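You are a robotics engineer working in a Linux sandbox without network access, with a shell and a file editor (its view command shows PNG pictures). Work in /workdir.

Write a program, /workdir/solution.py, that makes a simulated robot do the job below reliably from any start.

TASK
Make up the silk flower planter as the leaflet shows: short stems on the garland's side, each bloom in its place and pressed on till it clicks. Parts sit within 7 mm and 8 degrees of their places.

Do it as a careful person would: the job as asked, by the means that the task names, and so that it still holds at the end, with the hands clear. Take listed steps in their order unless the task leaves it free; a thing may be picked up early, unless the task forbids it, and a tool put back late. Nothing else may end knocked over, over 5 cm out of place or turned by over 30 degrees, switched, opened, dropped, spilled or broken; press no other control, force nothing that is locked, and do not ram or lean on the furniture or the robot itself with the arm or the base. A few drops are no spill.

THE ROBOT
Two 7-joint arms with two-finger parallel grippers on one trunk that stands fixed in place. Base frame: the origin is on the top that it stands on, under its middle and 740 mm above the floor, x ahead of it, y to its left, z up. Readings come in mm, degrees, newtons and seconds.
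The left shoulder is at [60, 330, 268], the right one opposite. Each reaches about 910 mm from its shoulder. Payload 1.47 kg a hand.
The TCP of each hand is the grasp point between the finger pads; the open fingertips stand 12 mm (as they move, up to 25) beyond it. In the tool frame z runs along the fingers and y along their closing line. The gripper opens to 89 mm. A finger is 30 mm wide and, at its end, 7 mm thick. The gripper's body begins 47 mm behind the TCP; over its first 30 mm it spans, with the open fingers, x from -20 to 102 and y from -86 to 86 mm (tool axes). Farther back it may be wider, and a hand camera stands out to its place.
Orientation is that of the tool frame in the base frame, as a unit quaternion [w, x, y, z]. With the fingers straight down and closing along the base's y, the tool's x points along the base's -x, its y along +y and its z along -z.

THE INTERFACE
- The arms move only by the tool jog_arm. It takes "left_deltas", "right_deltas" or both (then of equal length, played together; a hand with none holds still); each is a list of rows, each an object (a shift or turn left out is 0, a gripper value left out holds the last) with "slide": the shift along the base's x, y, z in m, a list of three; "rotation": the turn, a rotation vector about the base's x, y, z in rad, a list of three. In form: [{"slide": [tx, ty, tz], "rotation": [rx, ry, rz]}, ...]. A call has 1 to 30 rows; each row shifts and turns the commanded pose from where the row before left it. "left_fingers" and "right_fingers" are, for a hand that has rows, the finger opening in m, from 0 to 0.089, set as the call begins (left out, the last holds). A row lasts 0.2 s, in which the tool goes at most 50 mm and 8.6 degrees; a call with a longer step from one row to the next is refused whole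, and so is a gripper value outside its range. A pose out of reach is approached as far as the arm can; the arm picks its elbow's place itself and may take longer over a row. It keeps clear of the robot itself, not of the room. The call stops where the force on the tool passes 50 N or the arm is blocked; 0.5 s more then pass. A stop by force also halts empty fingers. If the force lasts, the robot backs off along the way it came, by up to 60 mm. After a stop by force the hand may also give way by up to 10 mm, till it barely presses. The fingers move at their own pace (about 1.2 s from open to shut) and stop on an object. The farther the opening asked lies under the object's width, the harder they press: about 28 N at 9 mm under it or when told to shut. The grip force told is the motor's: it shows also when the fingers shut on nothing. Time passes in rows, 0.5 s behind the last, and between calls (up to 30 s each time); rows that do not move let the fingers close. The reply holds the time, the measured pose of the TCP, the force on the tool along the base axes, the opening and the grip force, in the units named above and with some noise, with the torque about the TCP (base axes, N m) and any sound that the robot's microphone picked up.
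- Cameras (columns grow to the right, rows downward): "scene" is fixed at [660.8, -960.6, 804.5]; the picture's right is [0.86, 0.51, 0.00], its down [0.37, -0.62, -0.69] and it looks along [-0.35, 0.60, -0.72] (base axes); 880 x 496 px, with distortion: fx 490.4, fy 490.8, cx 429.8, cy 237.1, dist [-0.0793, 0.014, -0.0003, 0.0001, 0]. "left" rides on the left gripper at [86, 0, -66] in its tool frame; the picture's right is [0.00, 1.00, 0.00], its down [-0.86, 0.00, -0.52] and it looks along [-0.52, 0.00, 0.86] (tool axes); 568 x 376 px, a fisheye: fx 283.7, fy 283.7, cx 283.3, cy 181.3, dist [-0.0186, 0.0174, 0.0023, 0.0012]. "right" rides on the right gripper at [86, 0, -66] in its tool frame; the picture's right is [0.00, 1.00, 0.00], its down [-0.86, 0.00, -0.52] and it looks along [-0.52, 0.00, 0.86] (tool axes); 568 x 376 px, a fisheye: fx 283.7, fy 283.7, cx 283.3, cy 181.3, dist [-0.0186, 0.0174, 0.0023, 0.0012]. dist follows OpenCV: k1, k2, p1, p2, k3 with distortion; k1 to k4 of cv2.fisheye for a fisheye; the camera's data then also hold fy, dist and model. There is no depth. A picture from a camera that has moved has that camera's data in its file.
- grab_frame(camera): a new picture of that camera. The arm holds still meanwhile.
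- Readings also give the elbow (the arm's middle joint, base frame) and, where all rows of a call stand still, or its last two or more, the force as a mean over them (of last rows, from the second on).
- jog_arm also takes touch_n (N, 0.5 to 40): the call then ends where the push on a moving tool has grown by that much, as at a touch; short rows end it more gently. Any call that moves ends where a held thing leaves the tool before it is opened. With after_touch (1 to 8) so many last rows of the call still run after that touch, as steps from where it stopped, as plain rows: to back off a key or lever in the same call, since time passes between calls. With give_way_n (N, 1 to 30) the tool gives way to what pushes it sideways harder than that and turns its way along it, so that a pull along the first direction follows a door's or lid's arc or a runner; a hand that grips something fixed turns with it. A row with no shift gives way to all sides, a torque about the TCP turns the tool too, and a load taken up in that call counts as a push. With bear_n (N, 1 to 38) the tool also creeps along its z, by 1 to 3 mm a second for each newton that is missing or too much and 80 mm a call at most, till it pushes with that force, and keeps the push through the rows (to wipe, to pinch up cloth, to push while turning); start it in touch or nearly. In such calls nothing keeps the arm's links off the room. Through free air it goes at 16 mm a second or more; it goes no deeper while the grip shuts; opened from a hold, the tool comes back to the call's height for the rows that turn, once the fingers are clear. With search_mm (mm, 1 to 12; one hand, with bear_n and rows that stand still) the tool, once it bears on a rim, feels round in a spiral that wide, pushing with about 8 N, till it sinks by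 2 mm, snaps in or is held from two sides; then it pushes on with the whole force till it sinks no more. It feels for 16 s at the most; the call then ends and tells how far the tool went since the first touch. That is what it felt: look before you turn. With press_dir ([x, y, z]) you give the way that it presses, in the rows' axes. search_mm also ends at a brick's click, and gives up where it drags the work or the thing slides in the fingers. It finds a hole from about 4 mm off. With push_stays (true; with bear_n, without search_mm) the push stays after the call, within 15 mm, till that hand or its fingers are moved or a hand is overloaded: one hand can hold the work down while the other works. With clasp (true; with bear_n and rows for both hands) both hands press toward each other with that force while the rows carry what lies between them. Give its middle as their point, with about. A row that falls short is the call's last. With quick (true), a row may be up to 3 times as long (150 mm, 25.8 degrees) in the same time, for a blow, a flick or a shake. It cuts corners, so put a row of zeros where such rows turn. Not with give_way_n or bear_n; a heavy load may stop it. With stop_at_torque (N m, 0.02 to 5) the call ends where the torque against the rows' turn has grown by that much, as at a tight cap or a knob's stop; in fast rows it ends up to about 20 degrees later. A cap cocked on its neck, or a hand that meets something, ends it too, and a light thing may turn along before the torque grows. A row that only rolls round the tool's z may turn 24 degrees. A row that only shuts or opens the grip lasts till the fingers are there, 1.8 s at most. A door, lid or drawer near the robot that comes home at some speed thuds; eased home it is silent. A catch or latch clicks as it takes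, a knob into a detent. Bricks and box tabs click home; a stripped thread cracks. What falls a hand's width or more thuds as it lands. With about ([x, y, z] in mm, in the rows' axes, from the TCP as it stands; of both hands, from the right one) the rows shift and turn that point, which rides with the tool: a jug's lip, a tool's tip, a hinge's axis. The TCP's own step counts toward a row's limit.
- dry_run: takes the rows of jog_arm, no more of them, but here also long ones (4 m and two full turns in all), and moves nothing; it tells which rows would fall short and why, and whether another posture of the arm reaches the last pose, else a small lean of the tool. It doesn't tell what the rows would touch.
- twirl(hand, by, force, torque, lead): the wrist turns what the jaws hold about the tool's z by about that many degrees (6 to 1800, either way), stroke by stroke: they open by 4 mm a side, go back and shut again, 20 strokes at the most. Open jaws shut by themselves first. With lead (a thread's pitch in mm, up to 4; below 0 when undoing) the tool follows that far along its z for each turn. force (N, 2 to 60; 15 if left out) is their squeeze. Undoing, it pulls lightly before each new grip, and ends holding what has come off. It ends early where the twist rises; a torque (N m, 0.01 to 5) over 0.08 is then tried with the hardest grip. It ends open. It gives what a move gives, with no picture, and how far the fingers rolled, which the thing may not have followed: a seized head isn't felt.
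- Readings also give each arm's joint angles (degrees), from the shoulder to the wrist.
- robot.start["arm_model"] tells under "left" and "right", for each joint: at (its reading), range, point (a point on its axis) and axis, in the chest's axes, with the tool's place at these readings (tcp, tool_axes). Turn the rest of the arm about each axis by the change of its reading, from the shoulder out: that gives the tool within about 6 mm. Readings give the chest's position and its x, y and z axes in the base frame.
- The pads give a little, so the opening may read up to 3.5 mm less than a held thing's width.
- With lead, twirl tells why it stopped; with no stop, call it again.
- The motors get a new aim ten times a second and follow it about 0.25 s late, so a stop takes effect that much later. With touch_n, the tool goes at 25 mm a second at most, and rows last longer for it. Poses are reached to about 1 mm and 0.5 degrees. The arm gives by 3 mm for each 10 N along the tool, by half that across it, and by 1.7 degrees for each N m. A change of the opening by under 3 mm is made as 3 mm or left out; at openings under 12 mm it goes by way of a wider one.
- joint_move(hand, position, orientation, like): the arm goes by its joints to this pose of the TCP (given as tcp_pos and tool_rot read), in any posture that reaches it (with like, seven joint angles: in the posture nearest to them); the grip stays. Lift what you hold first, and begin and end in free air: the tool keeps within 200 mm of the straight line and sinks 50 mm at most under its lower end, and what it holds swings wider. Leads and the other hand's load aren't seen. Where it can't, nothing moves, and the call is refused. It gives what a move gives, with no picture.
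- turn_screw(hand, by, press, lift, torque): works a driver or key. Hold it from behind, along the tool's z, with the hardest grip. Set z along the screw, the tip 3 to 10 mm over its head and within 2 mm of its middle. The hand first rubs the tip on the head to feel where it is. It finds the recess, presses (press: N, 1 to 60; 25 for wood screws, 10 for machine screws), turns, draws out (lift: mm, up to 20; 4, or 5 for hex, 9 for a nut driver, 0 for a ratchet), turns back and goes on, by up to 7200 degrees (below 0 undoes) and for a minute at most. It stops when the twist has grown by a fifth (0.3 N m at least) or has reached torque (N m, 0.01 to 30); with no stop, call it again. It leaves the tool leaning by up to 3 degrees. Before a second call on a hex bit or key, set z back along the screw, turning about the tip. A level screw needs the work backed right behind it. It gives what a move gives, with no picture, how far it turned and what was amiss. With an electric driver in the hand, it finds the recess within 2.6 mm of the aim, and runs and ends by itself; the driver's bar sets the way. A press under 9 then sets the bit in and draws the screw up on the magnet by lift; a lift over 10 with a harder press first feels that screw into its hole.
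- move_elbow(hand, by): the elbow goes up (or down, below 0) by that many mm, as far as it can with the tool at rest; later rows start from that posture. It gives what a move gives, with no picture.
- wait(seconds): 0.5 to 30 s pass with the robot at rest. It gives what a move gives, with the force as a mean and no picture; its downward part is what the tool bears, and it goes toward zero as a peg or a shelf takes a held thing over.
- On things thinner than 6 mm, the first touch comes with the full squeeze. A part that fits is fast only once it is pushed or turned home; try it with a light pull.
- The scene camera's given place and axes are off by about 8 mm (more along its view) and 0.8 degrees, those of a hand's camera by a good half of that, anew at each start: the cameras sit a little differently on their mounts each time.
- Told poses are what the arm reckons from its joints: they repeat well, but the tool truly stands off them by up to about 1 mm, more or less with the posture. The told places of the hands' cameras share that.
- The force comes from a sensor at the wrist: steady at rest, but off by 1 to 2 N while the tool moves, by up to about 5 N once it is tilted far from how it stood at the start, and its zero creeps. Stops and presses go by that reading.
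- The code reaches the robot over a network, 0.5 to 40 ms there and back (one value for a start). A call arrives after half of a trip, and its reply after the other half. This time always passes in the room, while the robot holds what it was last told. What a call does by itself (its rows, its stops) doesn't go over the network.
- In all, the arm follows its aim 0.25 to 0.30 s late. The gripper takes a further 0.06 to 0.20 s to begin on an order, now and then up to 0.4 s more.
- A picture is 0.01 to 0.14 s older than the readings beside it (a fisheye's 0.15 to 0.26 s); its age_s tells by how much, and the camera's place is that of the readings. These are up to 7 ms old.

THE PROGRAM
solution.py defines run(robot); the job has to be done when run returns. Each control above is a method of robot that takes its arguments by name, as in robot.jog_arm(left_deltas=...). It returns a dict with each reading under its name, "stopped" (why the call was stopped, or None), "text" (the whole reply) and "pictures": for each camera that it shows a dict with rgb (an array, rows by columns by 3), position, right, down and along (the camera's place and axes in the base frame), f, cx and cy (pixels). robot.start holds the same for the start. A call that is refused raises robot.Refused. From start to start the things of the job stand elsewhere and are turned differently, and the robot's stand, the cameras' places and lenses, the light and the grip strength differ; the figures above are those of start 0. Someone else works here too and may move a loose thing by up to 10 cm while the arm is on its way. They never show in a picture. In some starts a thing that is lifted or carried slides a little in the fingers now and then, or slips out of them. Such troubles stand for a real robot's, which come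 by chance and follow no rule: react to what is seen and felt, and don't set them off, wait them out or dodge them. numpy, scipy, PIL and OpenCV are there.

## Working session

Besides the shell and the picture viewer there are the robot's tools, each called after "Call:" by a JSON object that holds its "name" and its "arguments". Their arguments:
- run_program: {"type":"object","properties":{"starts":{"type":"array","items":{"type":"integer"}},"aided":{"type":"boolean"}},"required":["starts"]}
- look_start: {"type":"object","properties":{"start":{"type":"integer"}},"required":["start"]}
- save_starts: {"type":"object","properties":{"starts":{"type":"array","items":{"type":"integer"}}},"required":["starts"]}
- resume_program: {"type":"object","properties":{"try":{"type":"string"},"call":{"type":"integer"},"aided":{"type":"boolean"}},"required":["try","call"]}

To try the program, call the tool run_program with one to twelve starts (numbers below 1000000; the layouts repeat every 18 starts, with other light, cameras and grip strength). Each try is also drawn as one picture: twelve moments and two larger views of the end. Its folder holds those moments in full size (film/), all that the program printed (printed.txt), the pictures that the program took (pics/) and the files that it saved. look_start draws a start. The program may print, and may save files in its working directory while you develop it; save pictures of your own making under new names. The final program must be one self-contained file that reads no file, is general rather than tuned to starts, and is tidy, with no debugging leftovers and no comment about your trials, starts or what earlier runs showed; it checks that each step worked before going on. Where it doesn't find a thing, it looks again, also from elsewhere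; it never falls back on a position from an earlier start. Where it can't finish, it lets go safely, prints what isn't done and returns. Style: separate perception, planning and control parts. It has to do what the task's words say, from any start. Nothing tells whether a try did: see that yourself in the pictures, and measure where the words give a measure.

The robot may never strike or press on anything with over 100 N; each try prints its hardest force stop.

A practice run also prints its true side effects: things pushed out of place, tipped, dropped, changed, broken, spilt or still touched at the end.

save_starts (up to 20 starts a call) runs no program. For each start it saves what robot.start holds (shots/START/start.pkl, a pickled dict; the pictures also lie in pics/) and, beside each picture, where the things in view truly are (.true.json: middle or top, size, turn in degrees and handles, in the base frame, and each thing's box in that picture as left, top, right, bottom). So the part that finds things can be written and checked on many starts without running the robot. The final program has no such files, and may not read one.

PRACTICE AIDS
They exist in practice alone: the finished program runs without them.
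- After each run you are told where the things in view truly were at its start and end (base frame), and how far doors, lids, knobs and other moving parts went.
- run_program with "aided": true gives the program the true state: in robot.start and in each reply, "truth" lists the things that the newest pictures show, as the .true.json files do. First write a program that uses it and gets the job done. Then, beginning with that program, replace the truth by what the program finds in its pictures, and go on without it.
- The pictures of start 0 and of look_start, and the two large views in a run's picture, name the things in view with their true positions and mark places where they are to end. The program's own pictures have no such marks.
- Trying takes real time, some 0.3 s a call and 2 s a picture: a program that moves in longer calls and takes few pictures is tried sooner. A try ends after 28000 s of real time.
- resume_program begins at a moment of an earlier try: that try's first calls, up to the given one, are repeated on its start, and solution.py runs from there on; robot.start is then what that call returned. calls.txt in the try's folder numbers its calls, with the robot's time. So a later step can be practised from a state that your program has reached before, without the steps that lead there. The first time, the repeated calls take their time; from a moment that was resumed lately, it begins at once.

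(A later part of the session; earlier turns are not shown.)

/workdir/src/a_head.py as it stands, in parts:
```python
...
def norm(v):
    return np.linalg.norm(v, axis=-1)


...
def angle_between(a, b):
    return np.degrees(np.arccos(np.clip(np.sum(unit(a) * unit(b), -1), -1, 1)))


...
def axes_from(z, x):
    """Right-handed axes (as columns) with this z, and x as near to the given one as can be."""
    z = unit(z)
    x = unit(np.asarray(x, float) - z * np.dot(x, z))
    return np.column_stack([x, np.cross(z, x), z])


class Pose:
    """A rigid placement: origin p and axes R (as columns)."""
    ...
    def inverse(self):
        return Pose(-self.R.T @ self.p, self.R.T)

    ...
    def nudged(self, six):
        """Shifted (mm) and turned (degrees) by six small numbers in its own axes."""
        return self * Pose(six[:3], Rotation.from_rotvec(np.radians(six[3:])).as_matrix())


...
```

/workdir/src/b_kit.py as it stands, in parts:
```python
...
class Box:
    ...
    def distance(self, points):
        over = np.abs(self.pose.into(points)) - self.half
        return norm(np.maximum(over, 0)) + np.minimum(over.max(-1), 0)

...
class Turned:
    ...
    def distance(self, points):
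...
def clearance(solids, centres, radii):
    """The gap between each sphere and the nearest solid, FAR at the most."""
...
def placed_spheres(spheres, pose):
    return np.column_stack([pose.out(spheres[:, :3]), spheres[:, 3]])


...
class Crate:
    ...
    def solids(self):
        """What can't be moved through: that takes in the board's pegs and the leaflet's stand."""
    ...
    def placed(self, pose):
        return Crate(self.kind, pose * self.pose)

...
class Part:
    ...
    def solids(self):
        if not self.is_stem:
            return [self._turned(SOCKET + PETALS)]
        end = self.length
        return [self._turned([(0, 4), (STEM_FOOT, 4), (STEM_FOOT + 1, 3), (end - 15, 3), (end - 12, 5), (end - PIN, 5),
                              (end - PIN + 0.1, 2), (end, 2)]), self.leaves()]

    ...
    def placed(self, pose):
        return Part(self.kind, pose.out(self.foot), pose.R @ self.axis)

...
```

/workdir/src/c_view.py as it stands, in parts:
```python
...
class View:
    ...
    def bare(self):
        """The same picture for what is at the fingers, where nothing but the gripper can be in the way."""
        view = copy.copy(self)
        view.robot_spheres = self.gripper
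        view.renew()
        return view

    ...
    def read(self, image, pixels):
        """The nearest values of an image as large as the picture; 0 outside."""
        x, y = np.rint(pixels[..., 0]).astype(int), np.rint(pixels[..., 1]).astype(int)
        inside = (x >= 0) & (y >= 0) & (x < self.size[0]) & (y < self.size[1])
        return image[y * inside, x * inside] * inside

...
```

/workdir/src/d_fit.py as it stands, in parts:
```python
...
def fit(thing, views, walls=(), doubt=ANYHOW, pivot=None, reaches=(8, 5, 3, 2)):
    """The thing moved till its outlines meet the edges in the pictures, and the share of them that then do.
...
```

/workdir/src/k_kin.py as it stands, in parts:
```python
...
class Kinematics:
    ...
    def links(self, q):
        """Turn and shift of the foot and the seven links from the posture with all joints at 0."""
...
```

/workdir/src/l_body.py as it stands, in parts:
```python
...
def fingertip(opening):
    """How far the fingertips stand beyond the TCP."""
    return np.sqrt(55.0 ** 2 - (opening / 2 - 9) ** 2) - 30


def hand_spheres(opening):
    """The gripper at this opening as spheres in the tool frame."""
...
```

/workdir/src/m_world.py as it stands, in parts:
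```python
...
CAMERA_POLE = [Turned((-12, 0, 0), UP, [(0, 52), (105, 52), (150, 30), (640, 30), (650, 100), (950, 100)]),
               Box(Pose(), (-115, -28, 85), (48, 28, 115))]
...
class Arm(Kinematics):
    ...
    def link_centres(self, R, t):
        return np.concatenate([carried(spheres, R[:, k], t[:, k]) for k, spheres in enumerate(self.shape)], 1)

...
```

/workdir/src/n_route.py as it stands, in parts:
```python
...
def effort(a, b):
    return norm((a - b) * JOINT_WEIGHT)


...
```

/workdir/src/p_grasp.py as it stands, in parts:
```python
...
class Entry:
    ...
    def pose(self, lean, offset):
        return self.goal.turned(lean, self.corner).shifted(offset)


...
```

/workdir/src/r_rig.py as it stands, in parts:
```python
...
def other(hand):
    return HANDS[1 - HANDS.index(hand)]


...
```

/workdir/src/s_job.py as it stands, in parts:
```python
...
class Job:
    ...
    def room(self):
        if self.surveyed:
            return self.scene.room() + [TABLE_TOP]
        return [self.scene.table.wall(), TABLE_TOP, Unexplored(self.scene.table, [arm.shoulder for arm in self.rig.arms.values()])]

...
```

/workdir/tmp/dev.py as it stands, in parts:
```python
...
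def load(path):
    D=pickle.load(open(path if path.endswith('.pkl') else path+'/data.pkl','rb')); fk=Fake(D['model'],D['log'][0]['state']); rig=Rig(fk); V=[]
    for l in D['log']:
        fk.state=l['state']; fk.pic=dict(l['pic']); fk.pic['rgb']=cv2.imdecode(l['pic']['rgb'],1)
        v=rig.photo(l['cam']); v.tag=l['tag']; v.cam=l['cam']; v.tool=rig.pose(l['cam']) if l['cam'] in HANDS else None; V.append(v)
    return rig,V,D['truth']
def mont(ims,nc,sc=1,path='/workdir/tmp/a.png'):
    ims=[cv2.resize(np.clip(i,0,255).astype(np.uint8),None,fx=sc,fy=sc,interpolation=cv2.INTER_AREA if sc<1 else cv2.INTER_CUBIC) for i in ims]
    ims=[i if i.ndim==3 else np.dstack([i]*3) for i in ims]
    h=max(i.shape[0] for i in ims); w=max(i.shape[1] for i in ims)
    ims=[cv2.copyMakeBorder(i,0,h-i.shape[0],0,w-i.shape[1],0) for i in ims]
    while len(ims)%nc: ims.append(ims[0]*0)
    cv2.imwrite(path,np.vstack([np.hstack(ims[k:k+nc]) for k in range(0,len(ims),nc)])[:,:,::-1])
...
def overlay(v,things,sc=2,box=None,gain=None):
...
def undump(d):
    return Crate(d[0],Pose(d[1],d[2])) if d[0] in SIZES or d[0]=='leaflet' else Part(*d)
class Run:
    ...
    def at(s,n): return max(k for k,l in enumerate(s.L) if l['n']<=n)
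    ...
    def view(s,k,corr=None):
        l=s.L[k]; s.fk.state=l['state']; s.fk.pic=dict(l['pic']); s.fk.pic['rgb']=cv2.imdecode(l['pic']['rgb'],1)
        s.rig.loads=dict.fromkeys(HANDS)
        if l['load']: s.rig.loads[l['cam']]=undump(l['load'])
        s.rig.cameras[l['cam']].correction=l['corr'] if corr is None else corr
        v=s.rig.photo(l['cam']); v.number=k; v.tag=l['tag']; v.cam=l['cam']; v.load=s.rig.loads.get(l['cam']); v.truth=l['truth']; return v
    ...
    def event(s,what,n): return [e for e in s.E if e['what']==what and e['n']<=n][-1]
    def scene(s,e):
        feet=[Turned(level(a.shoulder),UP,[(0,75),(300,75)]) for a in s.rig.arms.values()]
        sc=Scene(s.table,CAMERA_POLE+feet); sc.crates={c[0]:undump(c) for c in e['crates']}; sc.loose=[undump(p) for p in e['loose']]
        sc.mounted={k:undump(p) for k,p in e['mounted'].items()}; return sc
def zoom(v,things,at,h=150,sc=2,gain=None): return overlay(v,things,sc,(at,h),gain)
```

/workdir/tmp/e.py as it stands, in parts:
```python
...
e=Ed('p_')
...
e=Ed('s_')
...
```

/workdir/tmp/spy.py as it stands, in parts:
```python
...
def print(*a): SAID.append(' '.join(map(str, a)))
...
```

View /workdir/tmp/a.png

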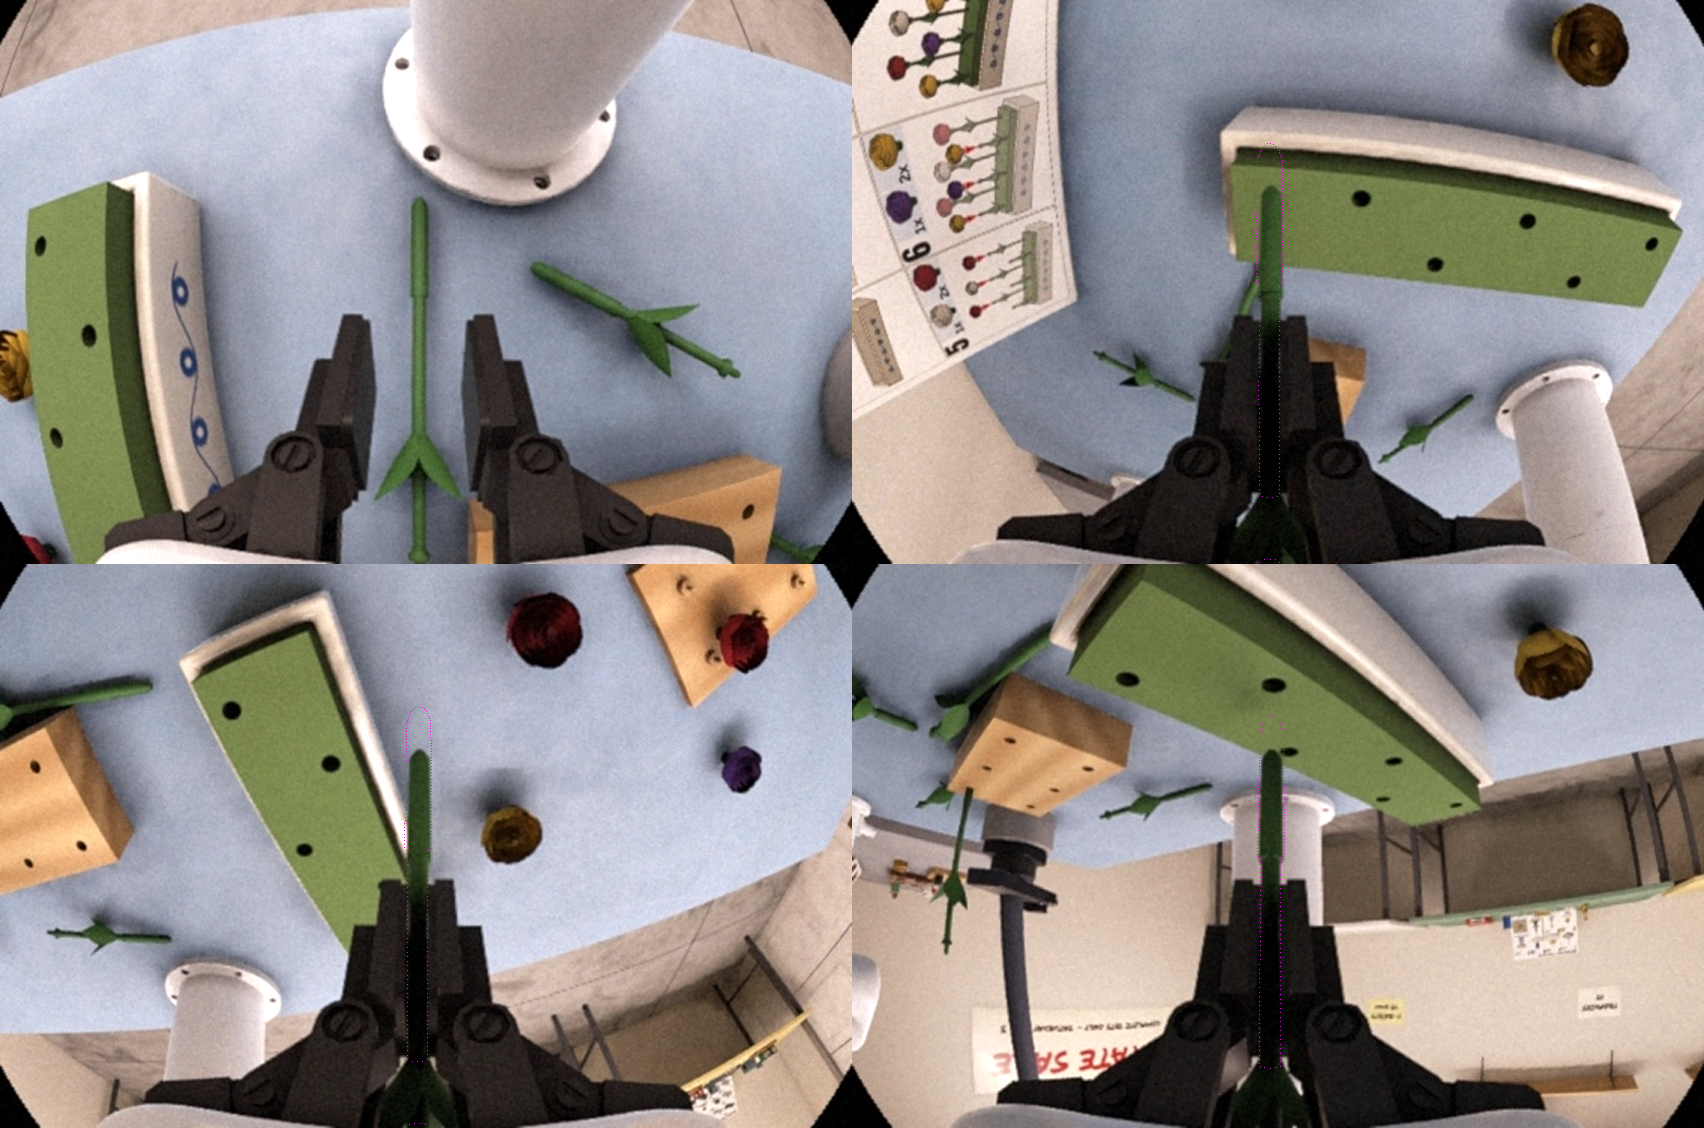

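```bash
cd /workdir && sed -n 110,135p src/d_fit.py; python3 - <<'E'
import re,glob,numpy as np
for d in sorted(glob.glob('runs/0[12]*_start*/log.txt')):
    last=''
    for l in open(d):
        if 'picked' in l: last=' '.join(l.split('picked')[1].split()[:2]); 
        m=re.search(r'load dfoot \[(.*?)\] dang ([\d.]+) \| err mid \[(.*?)\] foot \[(.*?)\] tip \[(.*?)\] lean ([\d.]+)/(\d+)',l)
        if m:
            df,mid,ft=[np.array(m[i].split(),float) for i in (1,3,4)]
            if np.linalg.norm(df)>3 or np.linalg.norm(mid)>3.5 or abs(float(m[6])-float(m[7]))>3.5: print(d[5:16],l[1:4],last,df,m[2],'mid',mid,'lean',m[6],m[7])
E
```

```text
        rows = outline_offsets(thing.placed(now * pivot.inverse()), views, walls, reach)
        found = rows[np.isfinite(rows[:, 6])]
        if len(found) < 12:
            return thing, 0.0
        points, normals, offsets, sigma = found[:, :3], found[:, 3:6], found[:, 6] - moved[6], found[:, 7]
        J = np.column_stack([normals @ pivot.R, np.radians(np.cross(points - now.p, normals) @ pivot.R), np.ones(len(found))])
        step = np.zeros(7)
        for tolerance in (reach / 2, reach / 3, reach / 5, reach / 8):
            weights = 0.2 / sigma ** 2 / (1 + ((offsets - J @ step) / np.maximum(1.5 * sigma, tolerance)) ** 2)
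            step = np.linalg.solve(J.T * weights @ J + prior, J.T @ (weights * offsets) - prior @ moved)
        moved += step
        share = (np.abs(offsets - J @ step + moved[6] - np.clip(moved[6], -0.5, 0.5)) < 2.5 * sigma).sum() / (len(rows) + 10)
    return thing.placed(pivot.nudged(moved[:6]) * pivot.inverse()), share


def rectangle_matches(evidence, step, inside, outside, yaws):
    """The best places (score, cell, yaw) for a rectangle on evidence of 1 with its rim on evidence of -1."""
    radius = int(np.abs(outside).max() * 1.25 / step) + 2
    offsets = grid(*[np.arange(-radius, radius + 1) * step] * 2, [0])[:, :, 0]
    scores = []
    for yaw in yaws:
        x, y, _ = np.moveaxis(offsets @ turn(UP, yaw), -1, 0)
        within, rim = ((x > x0) & (x < x1) & (y > y0) & (y < y1) for x0, x1, y0, y1 in (inside, outside))
        kernel = within / within.sum() - (rim & ~within) / (rim & ~within).sum()
        scores.append(cv2.filter2D(evidence, -1, kernel / 2, borderType=cv2.BORDER_CONSTANT))
    best = np.max(scores, 0)
018_start0/ 136 right long [-0.4  1.1 -1. ] 0.5 mid [2.7 2.5 2.8] lean 39.8 39
018_start0/ 141 right long [ 0.   0.  -0.3] 0.2 mid [ 5.2 -0.9  0.4] lean 0.2 0
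018_start0/ 175 right long [ 0.4  0.4 -0.8] 0.6 mid [ 3.3 -0.3  2.2] lean 40.1 39
018_start0/ 180 right long [ 0.4  0.2 -1. ] 0.7 mid [ 3.3 -2.   0.5] lean 0.7 1
018_start0/ 219 right long [ 0.2  0.8 -0.5] 0.5 mid [ 2.8  2.3 -0.3] lean 50.0 49
018_start0/ 224 right long [-0.1  0.  -0.1] 0.1 mid [ 3.1 -2.6  0.6] lean 0.3 1
018_start0/ 333 right short [-0.1 -0.5 -0.6] 0.4 mid [-2.2  2.7  2.9] lean 40.2 40
018_start0/ 337 right short [ 0.3 -0.1  0.3] 0.4 mid [ 1.1  4.4 -0.4] lean 0.4 1
018_start0/ 371 right short [ 0.8  0.2 -1.5] 0.9 mid [-5.  -1.5  2.5] lean 40.7 41
018_start0/ 375 right short [ 0.1  0.3 -0.9] 0.4 mid [-4.5  2.8  1.4] lean 0.5 1
018_start1/ 188 right long [-0.8 -0.2  0. ] 0.5 mid [3.1 3.2 3.6] lean 39.4 40
018_start1/ 193 right long [-0.4 -0.1  0.8] 0.6 mid [5.5 0.4 0.1] lean 0.6 1
018_start1/ 299 right long [ 1.7  0.1 -3.7] 2.9 mid [-2.6 -2.6 -1.6] lean 61.9 59
018_start1/ 305 right long [-1.   0.3  0.8] 0.8 mid [ 1.4  4.3 -1. ] lean 81.7 79
018_start1/ 370 right long [0.7 1.1 0.1] 0.7 mid [-4.4  2.9  0.2] lean 39.8 39
018_start1/ 375 right long [-1.3 -0.1  1. ] 1.1 mid [-0.2  5.2  0.3] lean 1.2 1
018_start1/ 410 right long [ 0.  -0.7 -0.1] 0.8 mid [ 1.  -1.1 -5.5] lean 46.9 47
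018_start1/ 415 right long [-0.8 -0.1 -0.1] 0.6 mid [ 1.  -4.2  0.2] lean 0.4 0
018_start1/ 452 right short [ 0.2  0.3 -0.2] 0.5 mid [ 2.6 -1.9  3.1] lean 40.4 40
018_start1/ 457 right short [-0.5 -0.  -0.6] 0.3 mid [-0.3 -4.   1.4] lean 0.2 1
018_start1/ 494 right short [ 0.2 -0.5 -0.4] 0.6 mid [ 2.2 -1.4  2.8] lean 40.2 39
018_start1/ 534 right short [ 0.1  0.2 -0.7] 0.4 mid [-4.2 -0.8  0.5] lean 40.1 39
018_start1/ 538 right short [-0.8 -0.1  1.8] 1.1 mid [-4.1  1.6  0. ] lean 1.4 1
018_start3/ 140 left long [ 0.9  0.4 -0.8] 0.6 mid [2.3 2.7 3.2] lean 40.6 40
018_start3/ 145 left long [-0.4 -0.1  0.3] 0.4 mid [ 4.6 -1.2  0.9] lean 0.5 1
018_start3/ 181 left long [ 1.  -0.5 -0.6] 0.9 mid [ 3.3 -0.9  2.5] lean 40.1 39
018_start3/ 185 left long [-0.4  0.3 -1.1] 0.3 mid [ 3.8 -2.3  0.8] lean 0.4 1
018_start3/ 217 left long [ 3.3  0.  -2.9] 2.4 mid [ 0.1 -5.4 -1.1] lean 84.8 83
018_start3/ 242 left long [0.3 0.9 0. ] 0.4 mid [ 2.2 -3.2  1.7] lean 40.2 40
018_start3/ 247 left long [-0.5  0.5  0.9] 0.7 mid [-0.2 -4.9 -0.1] lean 0.9 1
018_start3/ 285 left short [ 0.4 -0.9  0. ] 1.1 mid [-0.5  3.3  2.7] lean 39.7 40
018_start3/ 290 left short [ 0.1  0.2 -0.3] 1.3 mid [0.9 4.2 0.2] lean 1.5 1
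018_start3/ 328 left short [ 0.6 -0.6 -0.2] 0.8 mid [-2.6  3.   3.4] lean 37.9 37
018_start3/ 332 left short [0.2 0.2 0.2] 0.2 mid [-1.8  3.4 -0.4] lean 0.4 1
018_start3/ 368 left short [-0.3  0.6 -0.5] 0.6 mid [-1.5  3.1  3.4] lean 38.3 38
018_start3/ 372 left short [ 0.1  0.4 -0.7] 1.5 mid [-1.2  3.9  0.4] lean 1.7 0
018_start9/ 222 right long [-0.4 -0.8  0.1] 0.4 mid [0.5 3.7 2.9] lean 39.3 39
018_start9/ 227 right long [-0.3  0.4 -0.3] 0.2 mid [ 4.1  2.4 -0.1] lean 0.5 0
018_start9/ 263 right long [-0.6 -1.9  0.2] 0.8 mid [0.1 3.7 1. ] lean 39.1 40
018_start9/ 268 right long [ 0.5  0.1 -0.4] 0.6 mid [3.1 3.6 0.3] lean 0.6 1
020_start10 132 left long [-0.  -1.1  1.5] 1.0 mid [3.7 2.1 2. ] lean 39.0 40
020_start10 137 left long [-0.7  0.3  0.1] 0.5 mid [ 5.2 -0.9  0.1] lean 0.5 1
020_start10 172 left long [-0.  -0.7 -0.5] 0.4 mid [-1.8  4.3 -2.9] lean 40.2 40
020_start10 177 left long [-1.6  0.4  0.3] 1.1 mid [ 1.4  4.2 -0.4] lean 0.9 0
020_start13 137 right long [-0.1  0.2  0.7] 0.3 mid [-1.9  4.5  2.7] lean 39.0 39
020_start13 142 right long [-0.6 -0.6  0.6] 0.5 mid [4.4 3.7 0.5] lean 0.5 0
020_start13 175 right long [ 1.2 -0.   0.3] 0.6 mid [3.7 1.1 1.6] lean 40.5 40
020_start13 180 right long [-0.7 -0.1 -0.1] 0.3 mid [ 3.7 -2.6  0.1] lean 0.4 0
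020_start13 214 right long [ 0.2 -0.7 -0.3] 0.3 mid [ 2.6 -2.  -2.2] lean 39.6 39
020_start13 218 right long [-0.3  0.1  0.5] 0.5 mid [ 0.8 -3.7  0.2] lean 0.4 0
020_start13 255 right short [-0.4 -0.5 -0.5] 0.8 mid [ 2.4 -3.2  3.6] lean 39.2 39
020_start13 260 right short [ 0.2  0.4 -0.1] 0.5 mid [-0.6 -4.8  0.1] lean 0.5 0
020_start13 370 right short [0.2 0.  0.1] 0.3 mid [ 4.2 -0.3  1. ] lean 39.5 40
020_start13 374 right short [-0. -0.  0.] 0.1 mid [ 2.7 -3.6 -0.3] lean 0.3 1
020_start13 408 right short [ 1.3  0.1 -1. ] 2.2 mid [-2.1  3.1 -0.3] lean 49.1 49
020_start13 413 right short [-0.3 -0.3 -0.1] 0.4 mid [ 0.3  5.1 -0.4] lean 0.9 1
020_start2/ 134 right long [-3.6  0.4  0.8] 2.2 mid [-0.9 -1.4 -0.6] lean 37.8 21
020_start2/ 139 right long [-2.4  0.1  1.5] 2.0 mid [-0.6 -0.6  1. ] lean 2.2 18
020_start2/ 190 right long [-0.8  0.3  2.1] 1.5 mid [-0.6  0.7 -3.9] lean 81.5 67
020_start2/ 196 right long [-9.  -0.4  0.4] 5.3 mid [-2.6  4.7 -1.6] lean 77.1 69
020_start2/ 263 right long [ 0.3  0.7 -0.1] 0.2 mid [ 3.5 -1.9  2.1] lean 40.1 40
020_start2/ 268 right long [-0.1 -0.3  0.3] 0.2 mid [ 2.  -4.6 -0.7] lean 0.3 0
020_start2/ 303 right long [0.6 0.8 1.1] 0.4 mid [0.8 3.9 0. ] lean 39.7 40
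020_start2/ 307 right long [-0.5 -0.   0.5] 0.5 mid [ 3.3  3.1 -1. ] lean 0.4 0
020_start4/ 201 left long [ 0.2 -0.6 -0.8] 0.6 mid [-0.9  4.2  0.8] lean 40.1 40
020_start4/ 206 left long [-0.6  0.3  1.2] 0.9 mid [ 2.9  3.7 -0.1] lean 0.9 1
020_start4/ 241 left long [-0.8 -0.2 -0.1] 0.4 mid [3.9 1.4 3.1] lean 39.4 40
020_start4/ 246 left long [-1.   0.1  0.4] 0.7 mid [ 4.3 -4.3  0.8] lean 0.4 0
020_start4/ 279 left long [0.3 0.1 0.5] 0.7 mid [ 3.   3.  -0.5] lean 82.2 83
020_start4/ 305 left long [ 1.4 -0.6  0. ] 0.8 mid [1.5 4.4 1. ] lean 40.6 41
020_start4/ 310 left long [-0.3  0.1 -0.5] 0.1 mid [ 4.2 -1.2  0.7] lean 0.4 1
020_start4/ 346 left short [-0.1  0.6 -0.2] 0.4 mid [2.6 2.1 1.9] lean 40.1 40
020_start4/ 350 left short [ 0.1 -0.  -0.2] 0.2 mid [ 1.7  3.8 -0.3] lean 0.1 0
020_start4/ 389 left short [-0.4 -0.4 -0.2] 0.4 mid [-2.2  3.4 -0.5] lean 0.5 1
020_start4/ 544 left short [-0.2 -0.3  0.5] 0.7 mid [-0.6  5.8  0.1] lean 0.4 1
020_start6/ 143 right long [ 0.  -0.2 -0.5] 0.3 mid [ 3.5  0.1 -0.4] lean 0.7 0
020_start6/ 229 right long [1.1 0.1 0.3] 0.5 mid [1.1 2.9 2.1] lean 40.2 40
020_start6/ 234 right long [-0.4  0.2  0.1] 0.3 mid [ 4.1  0.6 -0.6] lean 0.4 1
020_start6/ 268 right long [-1.   0.8 -0.2] 0.5 mid [ 4.9 -1.   1.8] lean 39.6 40
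020_start6/ 273 right long [0.1 0.5 1.1] 0.5 mid [ 4.2 -3.3 -1.2] lean 0.4 0
020_start6/ 307 right short [0.3 0.1 0.4] 0.1 mid [ 2.4 -3.5  1.8] lean 39.9 40
020_start6/ 312 right short [-0.1  0.9 -0.4] 0.6 mid [-1.3 -5.1 -0.3] lean 0.8 0
020_start6/ 400 right short [ 0.6 -2.3  1.4] 1.5 mid [ 2.  -4.3  3.9] lean 77.3 80
020_start9/ 144 right long [ 0.1  0.1 -0.1] 0.2 mid [2.2 3.1 2.1] lean 39.8 40
020_start9/ 184 right long [-0.3 -1.1  0.2] 0.4 mid [1.2 3.7 1.1] lean 39.9 40
020_start9/ 189 right long [-0.1 -0.1  0. ] 0.2 mid [ 3.4  3.1 -0.5] lean 0.3 0
020_start9/ 223 right long [-0.2  0.9 -0.3] 0.3 mid [0.9 4.  0.8] lean 39.8 39
020_start9/ 228 right long [-0.2  0.1  0.4] 0.3 mid [4.2 2.3 0.1] lean 0.0 0
020_start9/ 318 right short [-0.7 -0.3  0.1] 0.4 mid [-3.1  3.2 -0.3] lean 39.2 39
020_start9/ 323 right short [ 0.1 -0.   0.2] 0.1 mid [-0.3  4.1 -0.5] lean 0.5 1
020_start9/ 360 right short [-0.1 -0.7  0.3] 0.3 mid [-0.   4.3  0.7] lean 27.5 28
020_start9/ 364 right short [-0.3  0.4 -0.2] 0.3 mid [ 3.9  3.2 -0.1] lean 0.4 1
020_start9/ 474 right short [-0.2 -0.3  0. ] 0.2 mid [ 3.3 -0.8  2.2] lean 39.9 40
020_start9/ 479 right short [ 0.9 -1.3 -1.4] 2.2 mid [-3.1 -3.4  0.4] lean 2.4 0
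```

```bash
cd /workdir && cat > tmp/q.py <<'E'
exec(open('/workdir/tmp/dev.py').read())
def opts(load,view):
    along = (np.array([0, 0, fingertip(7) - 8]) - load.foot) @ load.axis
    pivot = view.tool * Pose(load.at(along), axes_from(load.axis, (0, 1, 0)))
    doubt = (0.5, 1.0, 3.0, 3.0, 1.5, 1e-3) if load.is_stem else (1.0, 1.5, 1.5, 3.0, 5.0, 1e-3)
    out=[]; bare=view.bare()
    for slide,twist in [(0,0)]+[(0,t) for t in (-8,8,-16,16,-24,24)]+[(s,0) for s in (-6,6,-12,12)]:
        moved=pivot.nudged([0,0,slide,twist,0,0])
        seen,share=fit(load.placed(moved*pivot.inverse()*view.tool),[bare],(),doubt,moved,reaches=(10,6,3,2))
        s=seen.placed(view.tool.inverse())
        out.append((share,slide,twist,round(angle_between(s.axis,load.axis)),round(norm(s.foot-load.foot))))
    return out
gains=[]
for r in ('020_start2','020_start4','020_start6','020_start9','020_start10','020_start13'):
    R=Run(r)
    for k,l in enumerate(R.L):
        if l['load'] and l['load'][0]!='holder':
            v=R.view(k); o=opts(v.load,v); b=max(o); g=b[0]-o[0][0]
            if b[3]>5 or b[4]>4:
                gains.append(g)
                if g>0.04: print(r,k,l['n'],v.load.kind,'%.2f'%o[0][0],o[0][3:],'best %.2f'%b[0],b[1:])
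print(len(gains))
E
python3 tmp/q.py
```

```text
020_start2 30 131 long 0.52 (3, 5) best 0.75 (0, -16, 17, 22)
020_start2 31 134 long 0.58 (2, 4) best 0.86 (0, -16, 19, 25)
020_start2 32 139 long 0.62 (2, 3) best 0.82 (0, -16, 17, 22)
020_start2 33 190 long 0.60 (2, 3) best 0.82 (0, -24, 17, 23)
020_start2 34 196 long 0.78 (5, 9) best 0.83 (0, -16, 13, 17)
020_start4 138 665 red 0.62 (1, 0) best 0.68 (0, -16, 13, 4)
020_start4 144 707 yellow 0.57 (1, 0) best 0.61 (0, -16, 12, 5)
020_start4 148 743 purple 0.63 (0, 2) best 0.69 (0, -8, 6, 3)
020_start4 149 747 purple 0.55 (2, 2) best 0.59 (0, -16, 12, 5)
020_start4 150 751 purple 0.52 (0, 1) best 0.60 (0, -16, 11, 4)
020_start4 155 795 yellow 0.75 (1, 1) best 0.81 (-12, 0, 4, 6)
020_start6 68 303 short 0.52 (0, 0) best 0.57 (0, -8, 7, 5)
020_start6 70 312 short 0.55 (1, 1) best 0.64 (0, 24, 24, 15)
020_start9 70 314 short 0.72 (0, 1) best 0.77 (0, 8, 3, 6)
020_start9 104 474 short 0.65 (0, 0) best 0.71 (0, -8, 8, 6)
020_start9 105 479 short 0.37 (2, 2) best 0.55 (0, 24, 24, 17)
020_start9 111 511 red 0.70 (2, 1) best 0.75 (0, 8, 6, 2)
020_start13 47 214 long 0.75 (0, 1) best 0.79 (0, 16, 13, 14)
020_start13 94 447 red 0.68 (1, 0) best 0.73 (0, -8, 6, 2)
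020_start13 101 492 white 0.26 (1, 0) best 0.31 (0, -24, 24, 7)
020_start13 117 611 purple 0.69 (1, 1) best 0.73 (0, -16, 11, 4)
020_start13 124 661 yellow 0.52 (1, 0) best 0.60 (0, -8, 6, 3)
51
```

```bash
cd /workdir && awk -F'[][ ]+' '($2>=400 && $2<=420) || ($2>=455 && $2<=476) || ($2>=505 && $2<=535)' runs/020_start4/log.txt | grep -v stock | cut -c1-170; cat > tmp/q.py <<'E'
exec(open('/workdir/tmp/dev.py').read())
R=Run('020_start4'); ims=[]
for n in (415,472):
    k=R.at(n); e=R.event('restudy',n); sc=R.scene(e); th=undump(e['thing'])
    for j in (k-2,k-1,k):
        v=R.view(j); ims.append(zoom(v,[th],th.middle,h=190,sc=2))
mont(ims,3)
E
python3 tmp/q.py
```

```text
[401  642s c 61] stem stands 2 err mid [-3.   4.2 -0.1] foot [-2.9  4.5 -0.1] tip [-3.   4.  -0.1] lean 2.1/2
[401  642s c 63] PLAN left short [205.4 342.7  17.2] -> [293.1 232.2  87.1] mount True cost 15+27+48 open 26
[409  654s c 63] restudy short moved [-1.   0.4 -0.8] err mid [-0.6  0.1  1.4] foot [-0.2 -0.   1. ] tip [-0.9  0.2  1.8] lean 77.6/78
[415  664s c 65]    jog 9 [221.4 377.2  48.6] F [0.  0.6 0.3] w 25.5 0.1 stopped in row 7 (left hand): the force on the tool changed by as much 
[415  664s c 65] TROUBLE the fingers came to a stop 5 mm short of the short stem ['advance', 'pick', 'grip']
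[457  719s c 76] PLAN left short [204.3 342.7  16.3] -> [293.3 233.3  87. ] mount True cost 70+17+17 open 26
[467  743s c 76] restudy short moved [-0.4  0.2 -0.2] err mid [-0.1 -0.1  1.1] foot [ 0.3 -0.2  0.5] tip [-0.5 -0.   1.7] lean 77.4/78
[472  754s c 78]    jog 9 [220.6 377.   48.6] F [-0.1  0.6  0.2] w 25.5 0.0 stopped in row 7 (left hand): the force on the tool changed by as much 
[472  754s c 78] TROUBLE the fingers came to a stop 5 mm short of the short stem ['advance', 'pick', 'grip']
[513  807s c 89] PLAN left short [204.3 342.5  16.2] -> [293.6 232.8  87. ] mount True cost 70+16+17 open 26
[522  831s c 90] restudy short moved [-0.1 -0.1  0.9] err mid [-0.8 -0.6  2.1] foot [-0.3 -0.7  1.7] tip [-1.3 -0.5  2.5] lean 77.6/78
[527  841s c 91]    jog 9 [201.4 323.6  34.4] F [-0.1  0.5  0.3] w 25.5 0.1  
[528  843s c 91]    jog 1 [201.4 323.6  34.3] F [-0.1  0.5  0.2] w 8.2 27.7  
[530  848s c 91] picked left short [204.2 342.4  17.1] -> [293.6 232.8  87. ] mount True cost 15+27+49 open 26 w 8.2
```

View /workdir/tmp/a.png

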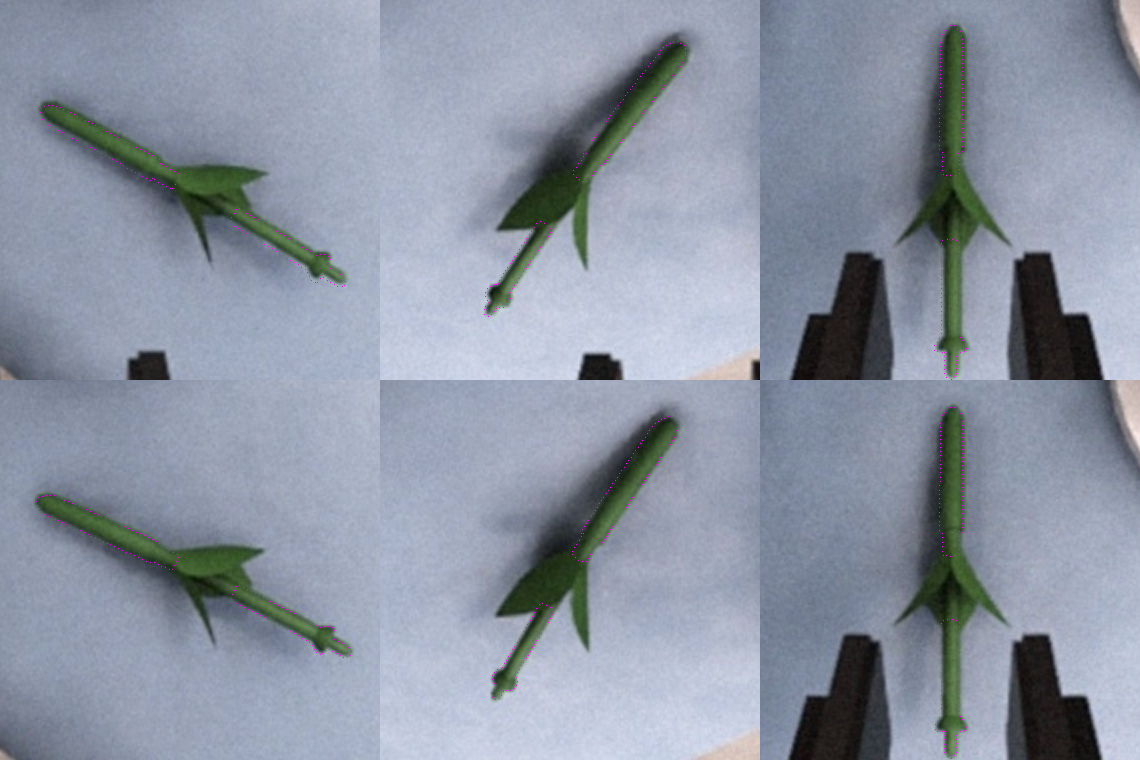

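```bash
cd /workdir && awk -F'[][ ]+' '($2>=375 && $2<=410)' runs/020_start6/log.txt | grep -v stock | cut -c1-190; cat > tmp/q.py <<'E'
exec(open('/workdir/tmp/dev.py').read())
R=Run('020_start6'); ims=[]
for n in (392,):
    k=R.at(n); e=R.event('restudy',n); sc=R.scene(e); th=undump(e['thing'])
    for j in (k-2,k-1,k,k+1):
        v=R.view(j); ims.append(overlay(v,[th],sc=1.3)); print(R.L[j]['n'],R.L[j]['state']['right_joint angles'],v.tool.p,v.tool.R[:,2])
    print(th.foot,th.tip)
mont(ims,2)
E
python3 tmp/q.py
```

```text
[377  576s c 73] PLAN right short [  92.  -222.4   14.9] -> [ 357.1 -285.1   87. ] mount True cost 70+42+13 open 26
[384  600s c 73] restudy short moved [-0.4 -0.3  0.9] err mid [-0.4  0.3  0.8] foot [-0.   0.7  0.1] tip [-0.8 -0.2  1.5] lean 77.3/78
[390  612s c 75]    jog 9 [ 128.3 -234.1   41.8] F [-0.3  0.5  0.8] w 25.7 0.0  
[391  614s c 75]    jog 1 [ 128.7 -233.9   42.2] F [-0.2  1.   2.1] w 8.0 23.8  
[392  615s c 75]    jog 2 [ 129.3 -233.6   44.2] F [-0.6 -0.9  7.5] w 6.5 23.8 stopped in row 1 (right hand): the force on the tool changed by as muc 
[392  615s c 75] TROUBLE the right hand came to a stop 32 mm from its aim ['advance', 'pick', 'withdraw', 'glide']
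[393  619s c 75] REFUSED joint_move it found no way there; nothing moved [ 59. -30.  -9. 152. -15.  71. -18.] [  25.7  -39.3   -2.7  167.2   13.5   86.6 -121.8]
[400  632s c 75] load dfoot [ 0.6 -2.3  1.4] dang 1.5 | err mid [ 2.  -4.3  3.9] foot [37.2 69.2  1. ] tip [-33.2 -77.8   6.8] lean 77.3/80
[401  634s c 76]    jog 8 [252.7  62.3  48.4] F [-0.5 -0.3 -0.3] w 0.0 19.8 stopped in row 5 (right hand): the held thing left the tool; the comma 
[401  634s c 76] TROUBLE the right arm was stopped: stopped in row 5 (right hand): the held thing left the tool; the commanded pose is now the measured one ['recover', 'set_down', 'sink', 'f
381 [82.2, -51.9, 3.9, 171.0, 3.9, 81.4, -26.0] [  63.  -206.   133.2] [-0.05 -0.35 -0.94]
384 [71.7, -52.3, 11.7, 171.5, -2.2, 77.2, -7.0] [ 116.8 -199.4  133.1] [ 0.13 -0.32 -0.94]
389 [25.5, -32.9, -2.1, 169.6, 14.4, 78.4, -124.1] [ 128.8 -234.7  106.7] [-0.61  0.01 -0.79]
400 [86.5, 4.4, -17.0, 144.5, -67.1, 27.0, 114.7] [254.2  61.9  78.1] [ 0.52  0.14 -0.84]
[  38.48 -194.67    0.44] [ 145.49 -250.22   29.4 ]
```

View /workdir/tmp/a.png

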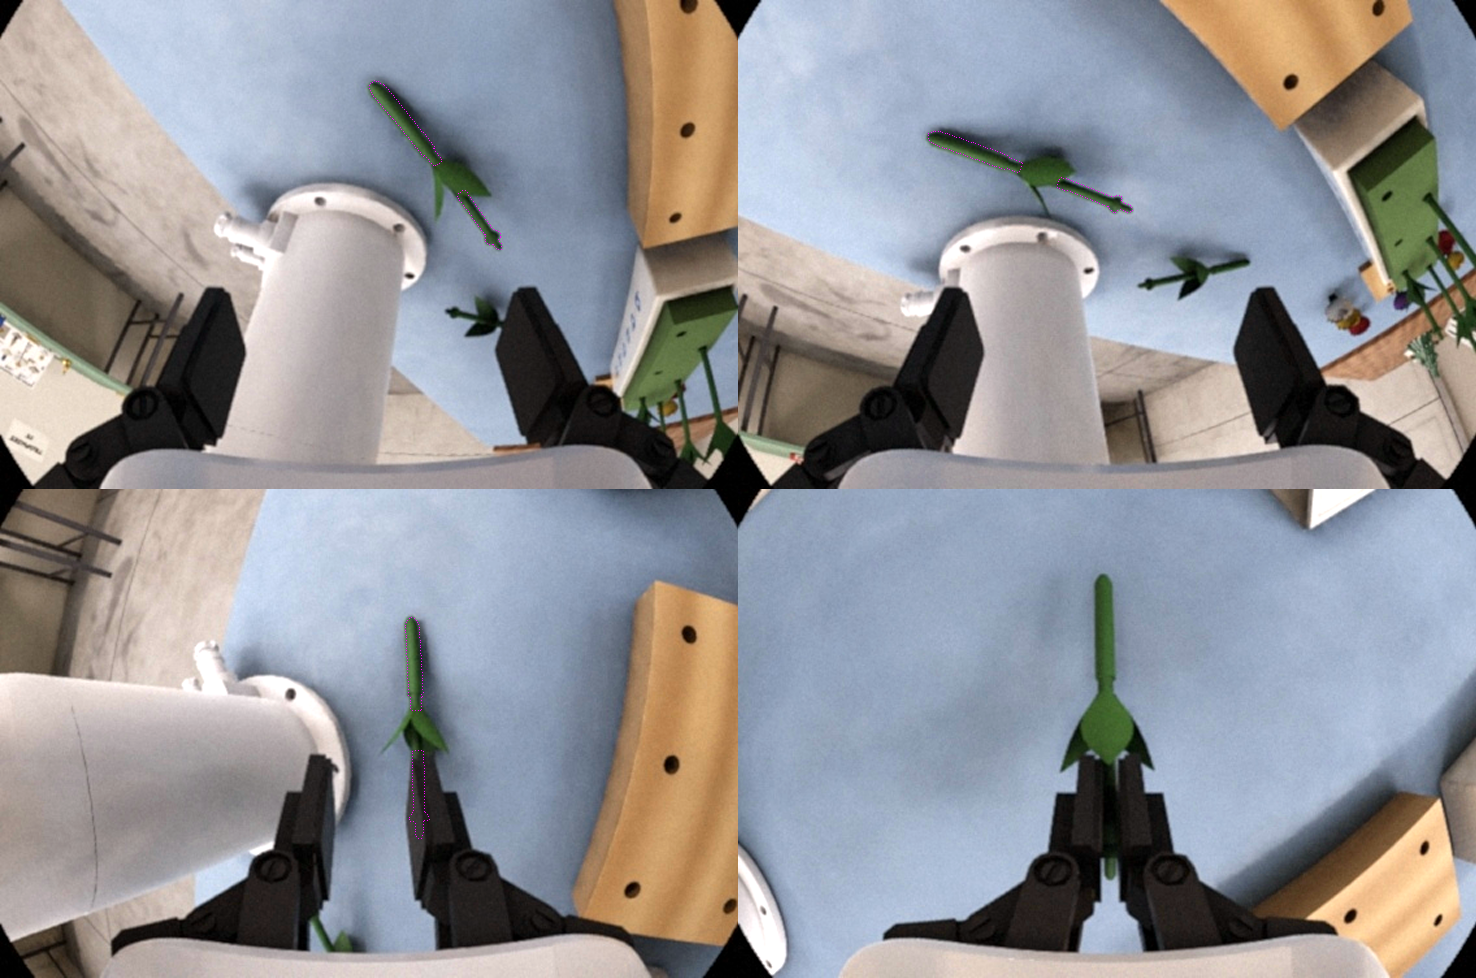

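```bash
cd /workdir && grep -h -A1 "REFUSED" runs/020_start*/log.txt | grep -B1 TROUBLE | cut -c1-200; cat > tmp/q.py <<'E'
exec(open('/workdir/tmp/dev.py').read())
def gaps(rig,m,q):
    arm=rig.arms[m['hand']]; o=rig.arms[other(m['hand'])]
    ts=hand_spheres(min(m['width'],89)); R,t=arm.links(np.atleast_2d(q)); L=arm.link_centres(R,t)[0]; r=arm.link_radii; T=placed_spheres(ts,arm.pose(q))
    oth=o.solids(np.array(m['q'][o.hand]),hand_spheres(88)); mv=arm.link_of>=2
    g=lambda a,ra,b,rb:(cdist(a,b)-ra[:,None]-rb).min()
    lo=arm.link_of
    return dict(poleL=clearance(CAMERA_POLE,L[mv],r[mv]).min(),poleT=clearance(CAMERA_POLE,T[:,:3],T[:,3]).min(),othL=min(b.distance(L[mv]).__sub__(r[mv]).min() for b in oth),othT=min((b.distance(T[:,:3])-T[:,3]).min() for b in oth),
      T01=g(L[lo<=1],r[lo<=1],T[:,:3],T[:,3]),T23=g(L[(lo==2)|(lo==3)],r[(lo==2)|(lo==3)],T[:,:3],T[:,3]),T4=g(L[lo==4],r[lo==4],T[:,:3],T[:,3]),W012=g(L[lo<=2],r[lo<=2],L[lo>=5],r[lo>=5]),F01=g(L[lo<=1],r[lo<=1],L[lo==4],r[lo==4]),room=arm.room(np.atleast_2d(q))[0])
rows=[]
for r in ('020_start2','020_start4','020_start6','020_start9','020_start10','020_start13'):
    R=Run(r); M=R.D['moves']; ref={}
    for m in M:
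        if not m['ok']: ref.setdefault(m['n'],[]).append(m)
    for n,ms in ref.items():
        m=ms[-1]; q=np.array(m['like']); h=np.array(m['q'][m['hand']])
        if effort(q,h)<8.5:
            print(r,n,m['hand'],q.round(),'from',h.round(),{k:round(v) for k,v in gaps(R.rig,m,q).items() if v<44})
    rows+=[gaps(R.rig,m,np.array(m['like'])) for m in M if m['ok']]
    print(r,len(M),sum(not m['ok'] for m in M))
for k in rows[0]: print(k,np.sort([x[k] for x in rows])[:6].round())
E
python3 tmp/q.py
```

```text
[293  450s c 44] REFUSED joint_move it found no way there; nothing moved [ 63. -43.  45. 170.  16.  80. 146.] [ 65.8 -43.5  45.3 168.4   9.9  81.2 147.4]
[295  452s c 44] TROUBLE the right hand came to a stop 11 mm from its aim ['inspect', 'travel', '<genexpr>', '_swing', 'glide']
--
[796 1205s c117] REFUSED joint_move it found no way there; nothing moved [ 82.  36.  -1.  68. -27.  81. -67.] [ 82.1  33.7  -0.8  73.1 -30.3  76.8 -68.3]
[798 1206s c117] TROUBLE the right hand came to a stop 4 mm from its aim ['bring', 'travel', '<genexpr>', '_swing', 'glide']
--
[334  523s c 56] REFUSED joint_move it found no way there; nothing moved [ 83.  21.  -5. 109.  30.  45.  67.] [ 79.3  18.   -0.4 112.4  27.7  43.6  77.5]
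[336  525s c 56] TROUBLE the left hand came to a stop 9 mm from its aim ['inspect', 'travel', '<genexpr>', '_swing', 'glide']
020_start2 130 0
020_start4 796 right [ 82.  36.  -1.  68. -27.  81. -67.] from [ 82.  34.  -1.  73. -30.  77. -68.] {'poleL': 43, 'othT': 22, 'room': 35}
020_start4 321 6
020_start6 334 left [ 83.  21.  -5. 109.  30.  45.  67.] from [ 79.  18.  -0. 112.  28.  44.  78.] {'othT': 13, 'room': 39}
020_start6 176 6
020_start9 231 0
020_start10 133 0
020_start13 293 right [ 63. -43.  45. 170.  16.  80. 146.] from [ 66. -44.  45. 168.  10.  81. 147.] {'poleL': 25, 'T01': 8, 'T23': 40, 'W012': 36, 'room': 11}
020_start13 217 3
poleL [22. 22. 25. 28. 29. 31.]
poleT [22. 26. 39. 39. 41. 41.]
othL [39. 49. 52. 57. 61. 66.]
othT [20. 22. 27. 27. 28. 33.]
T01 [15. 17. 19. 24. 25. 25.]
T23 [19. 26. 35. 38. 39. 39.]
T4 [114. 127. 128. 148. 155. 155.]
W012 [37. 42. 42. 48. 55. 59.]
F01 [119. 120. 120. 121. 122. 122.]
room [8. 8. 8. 8. 8. 9.]
```

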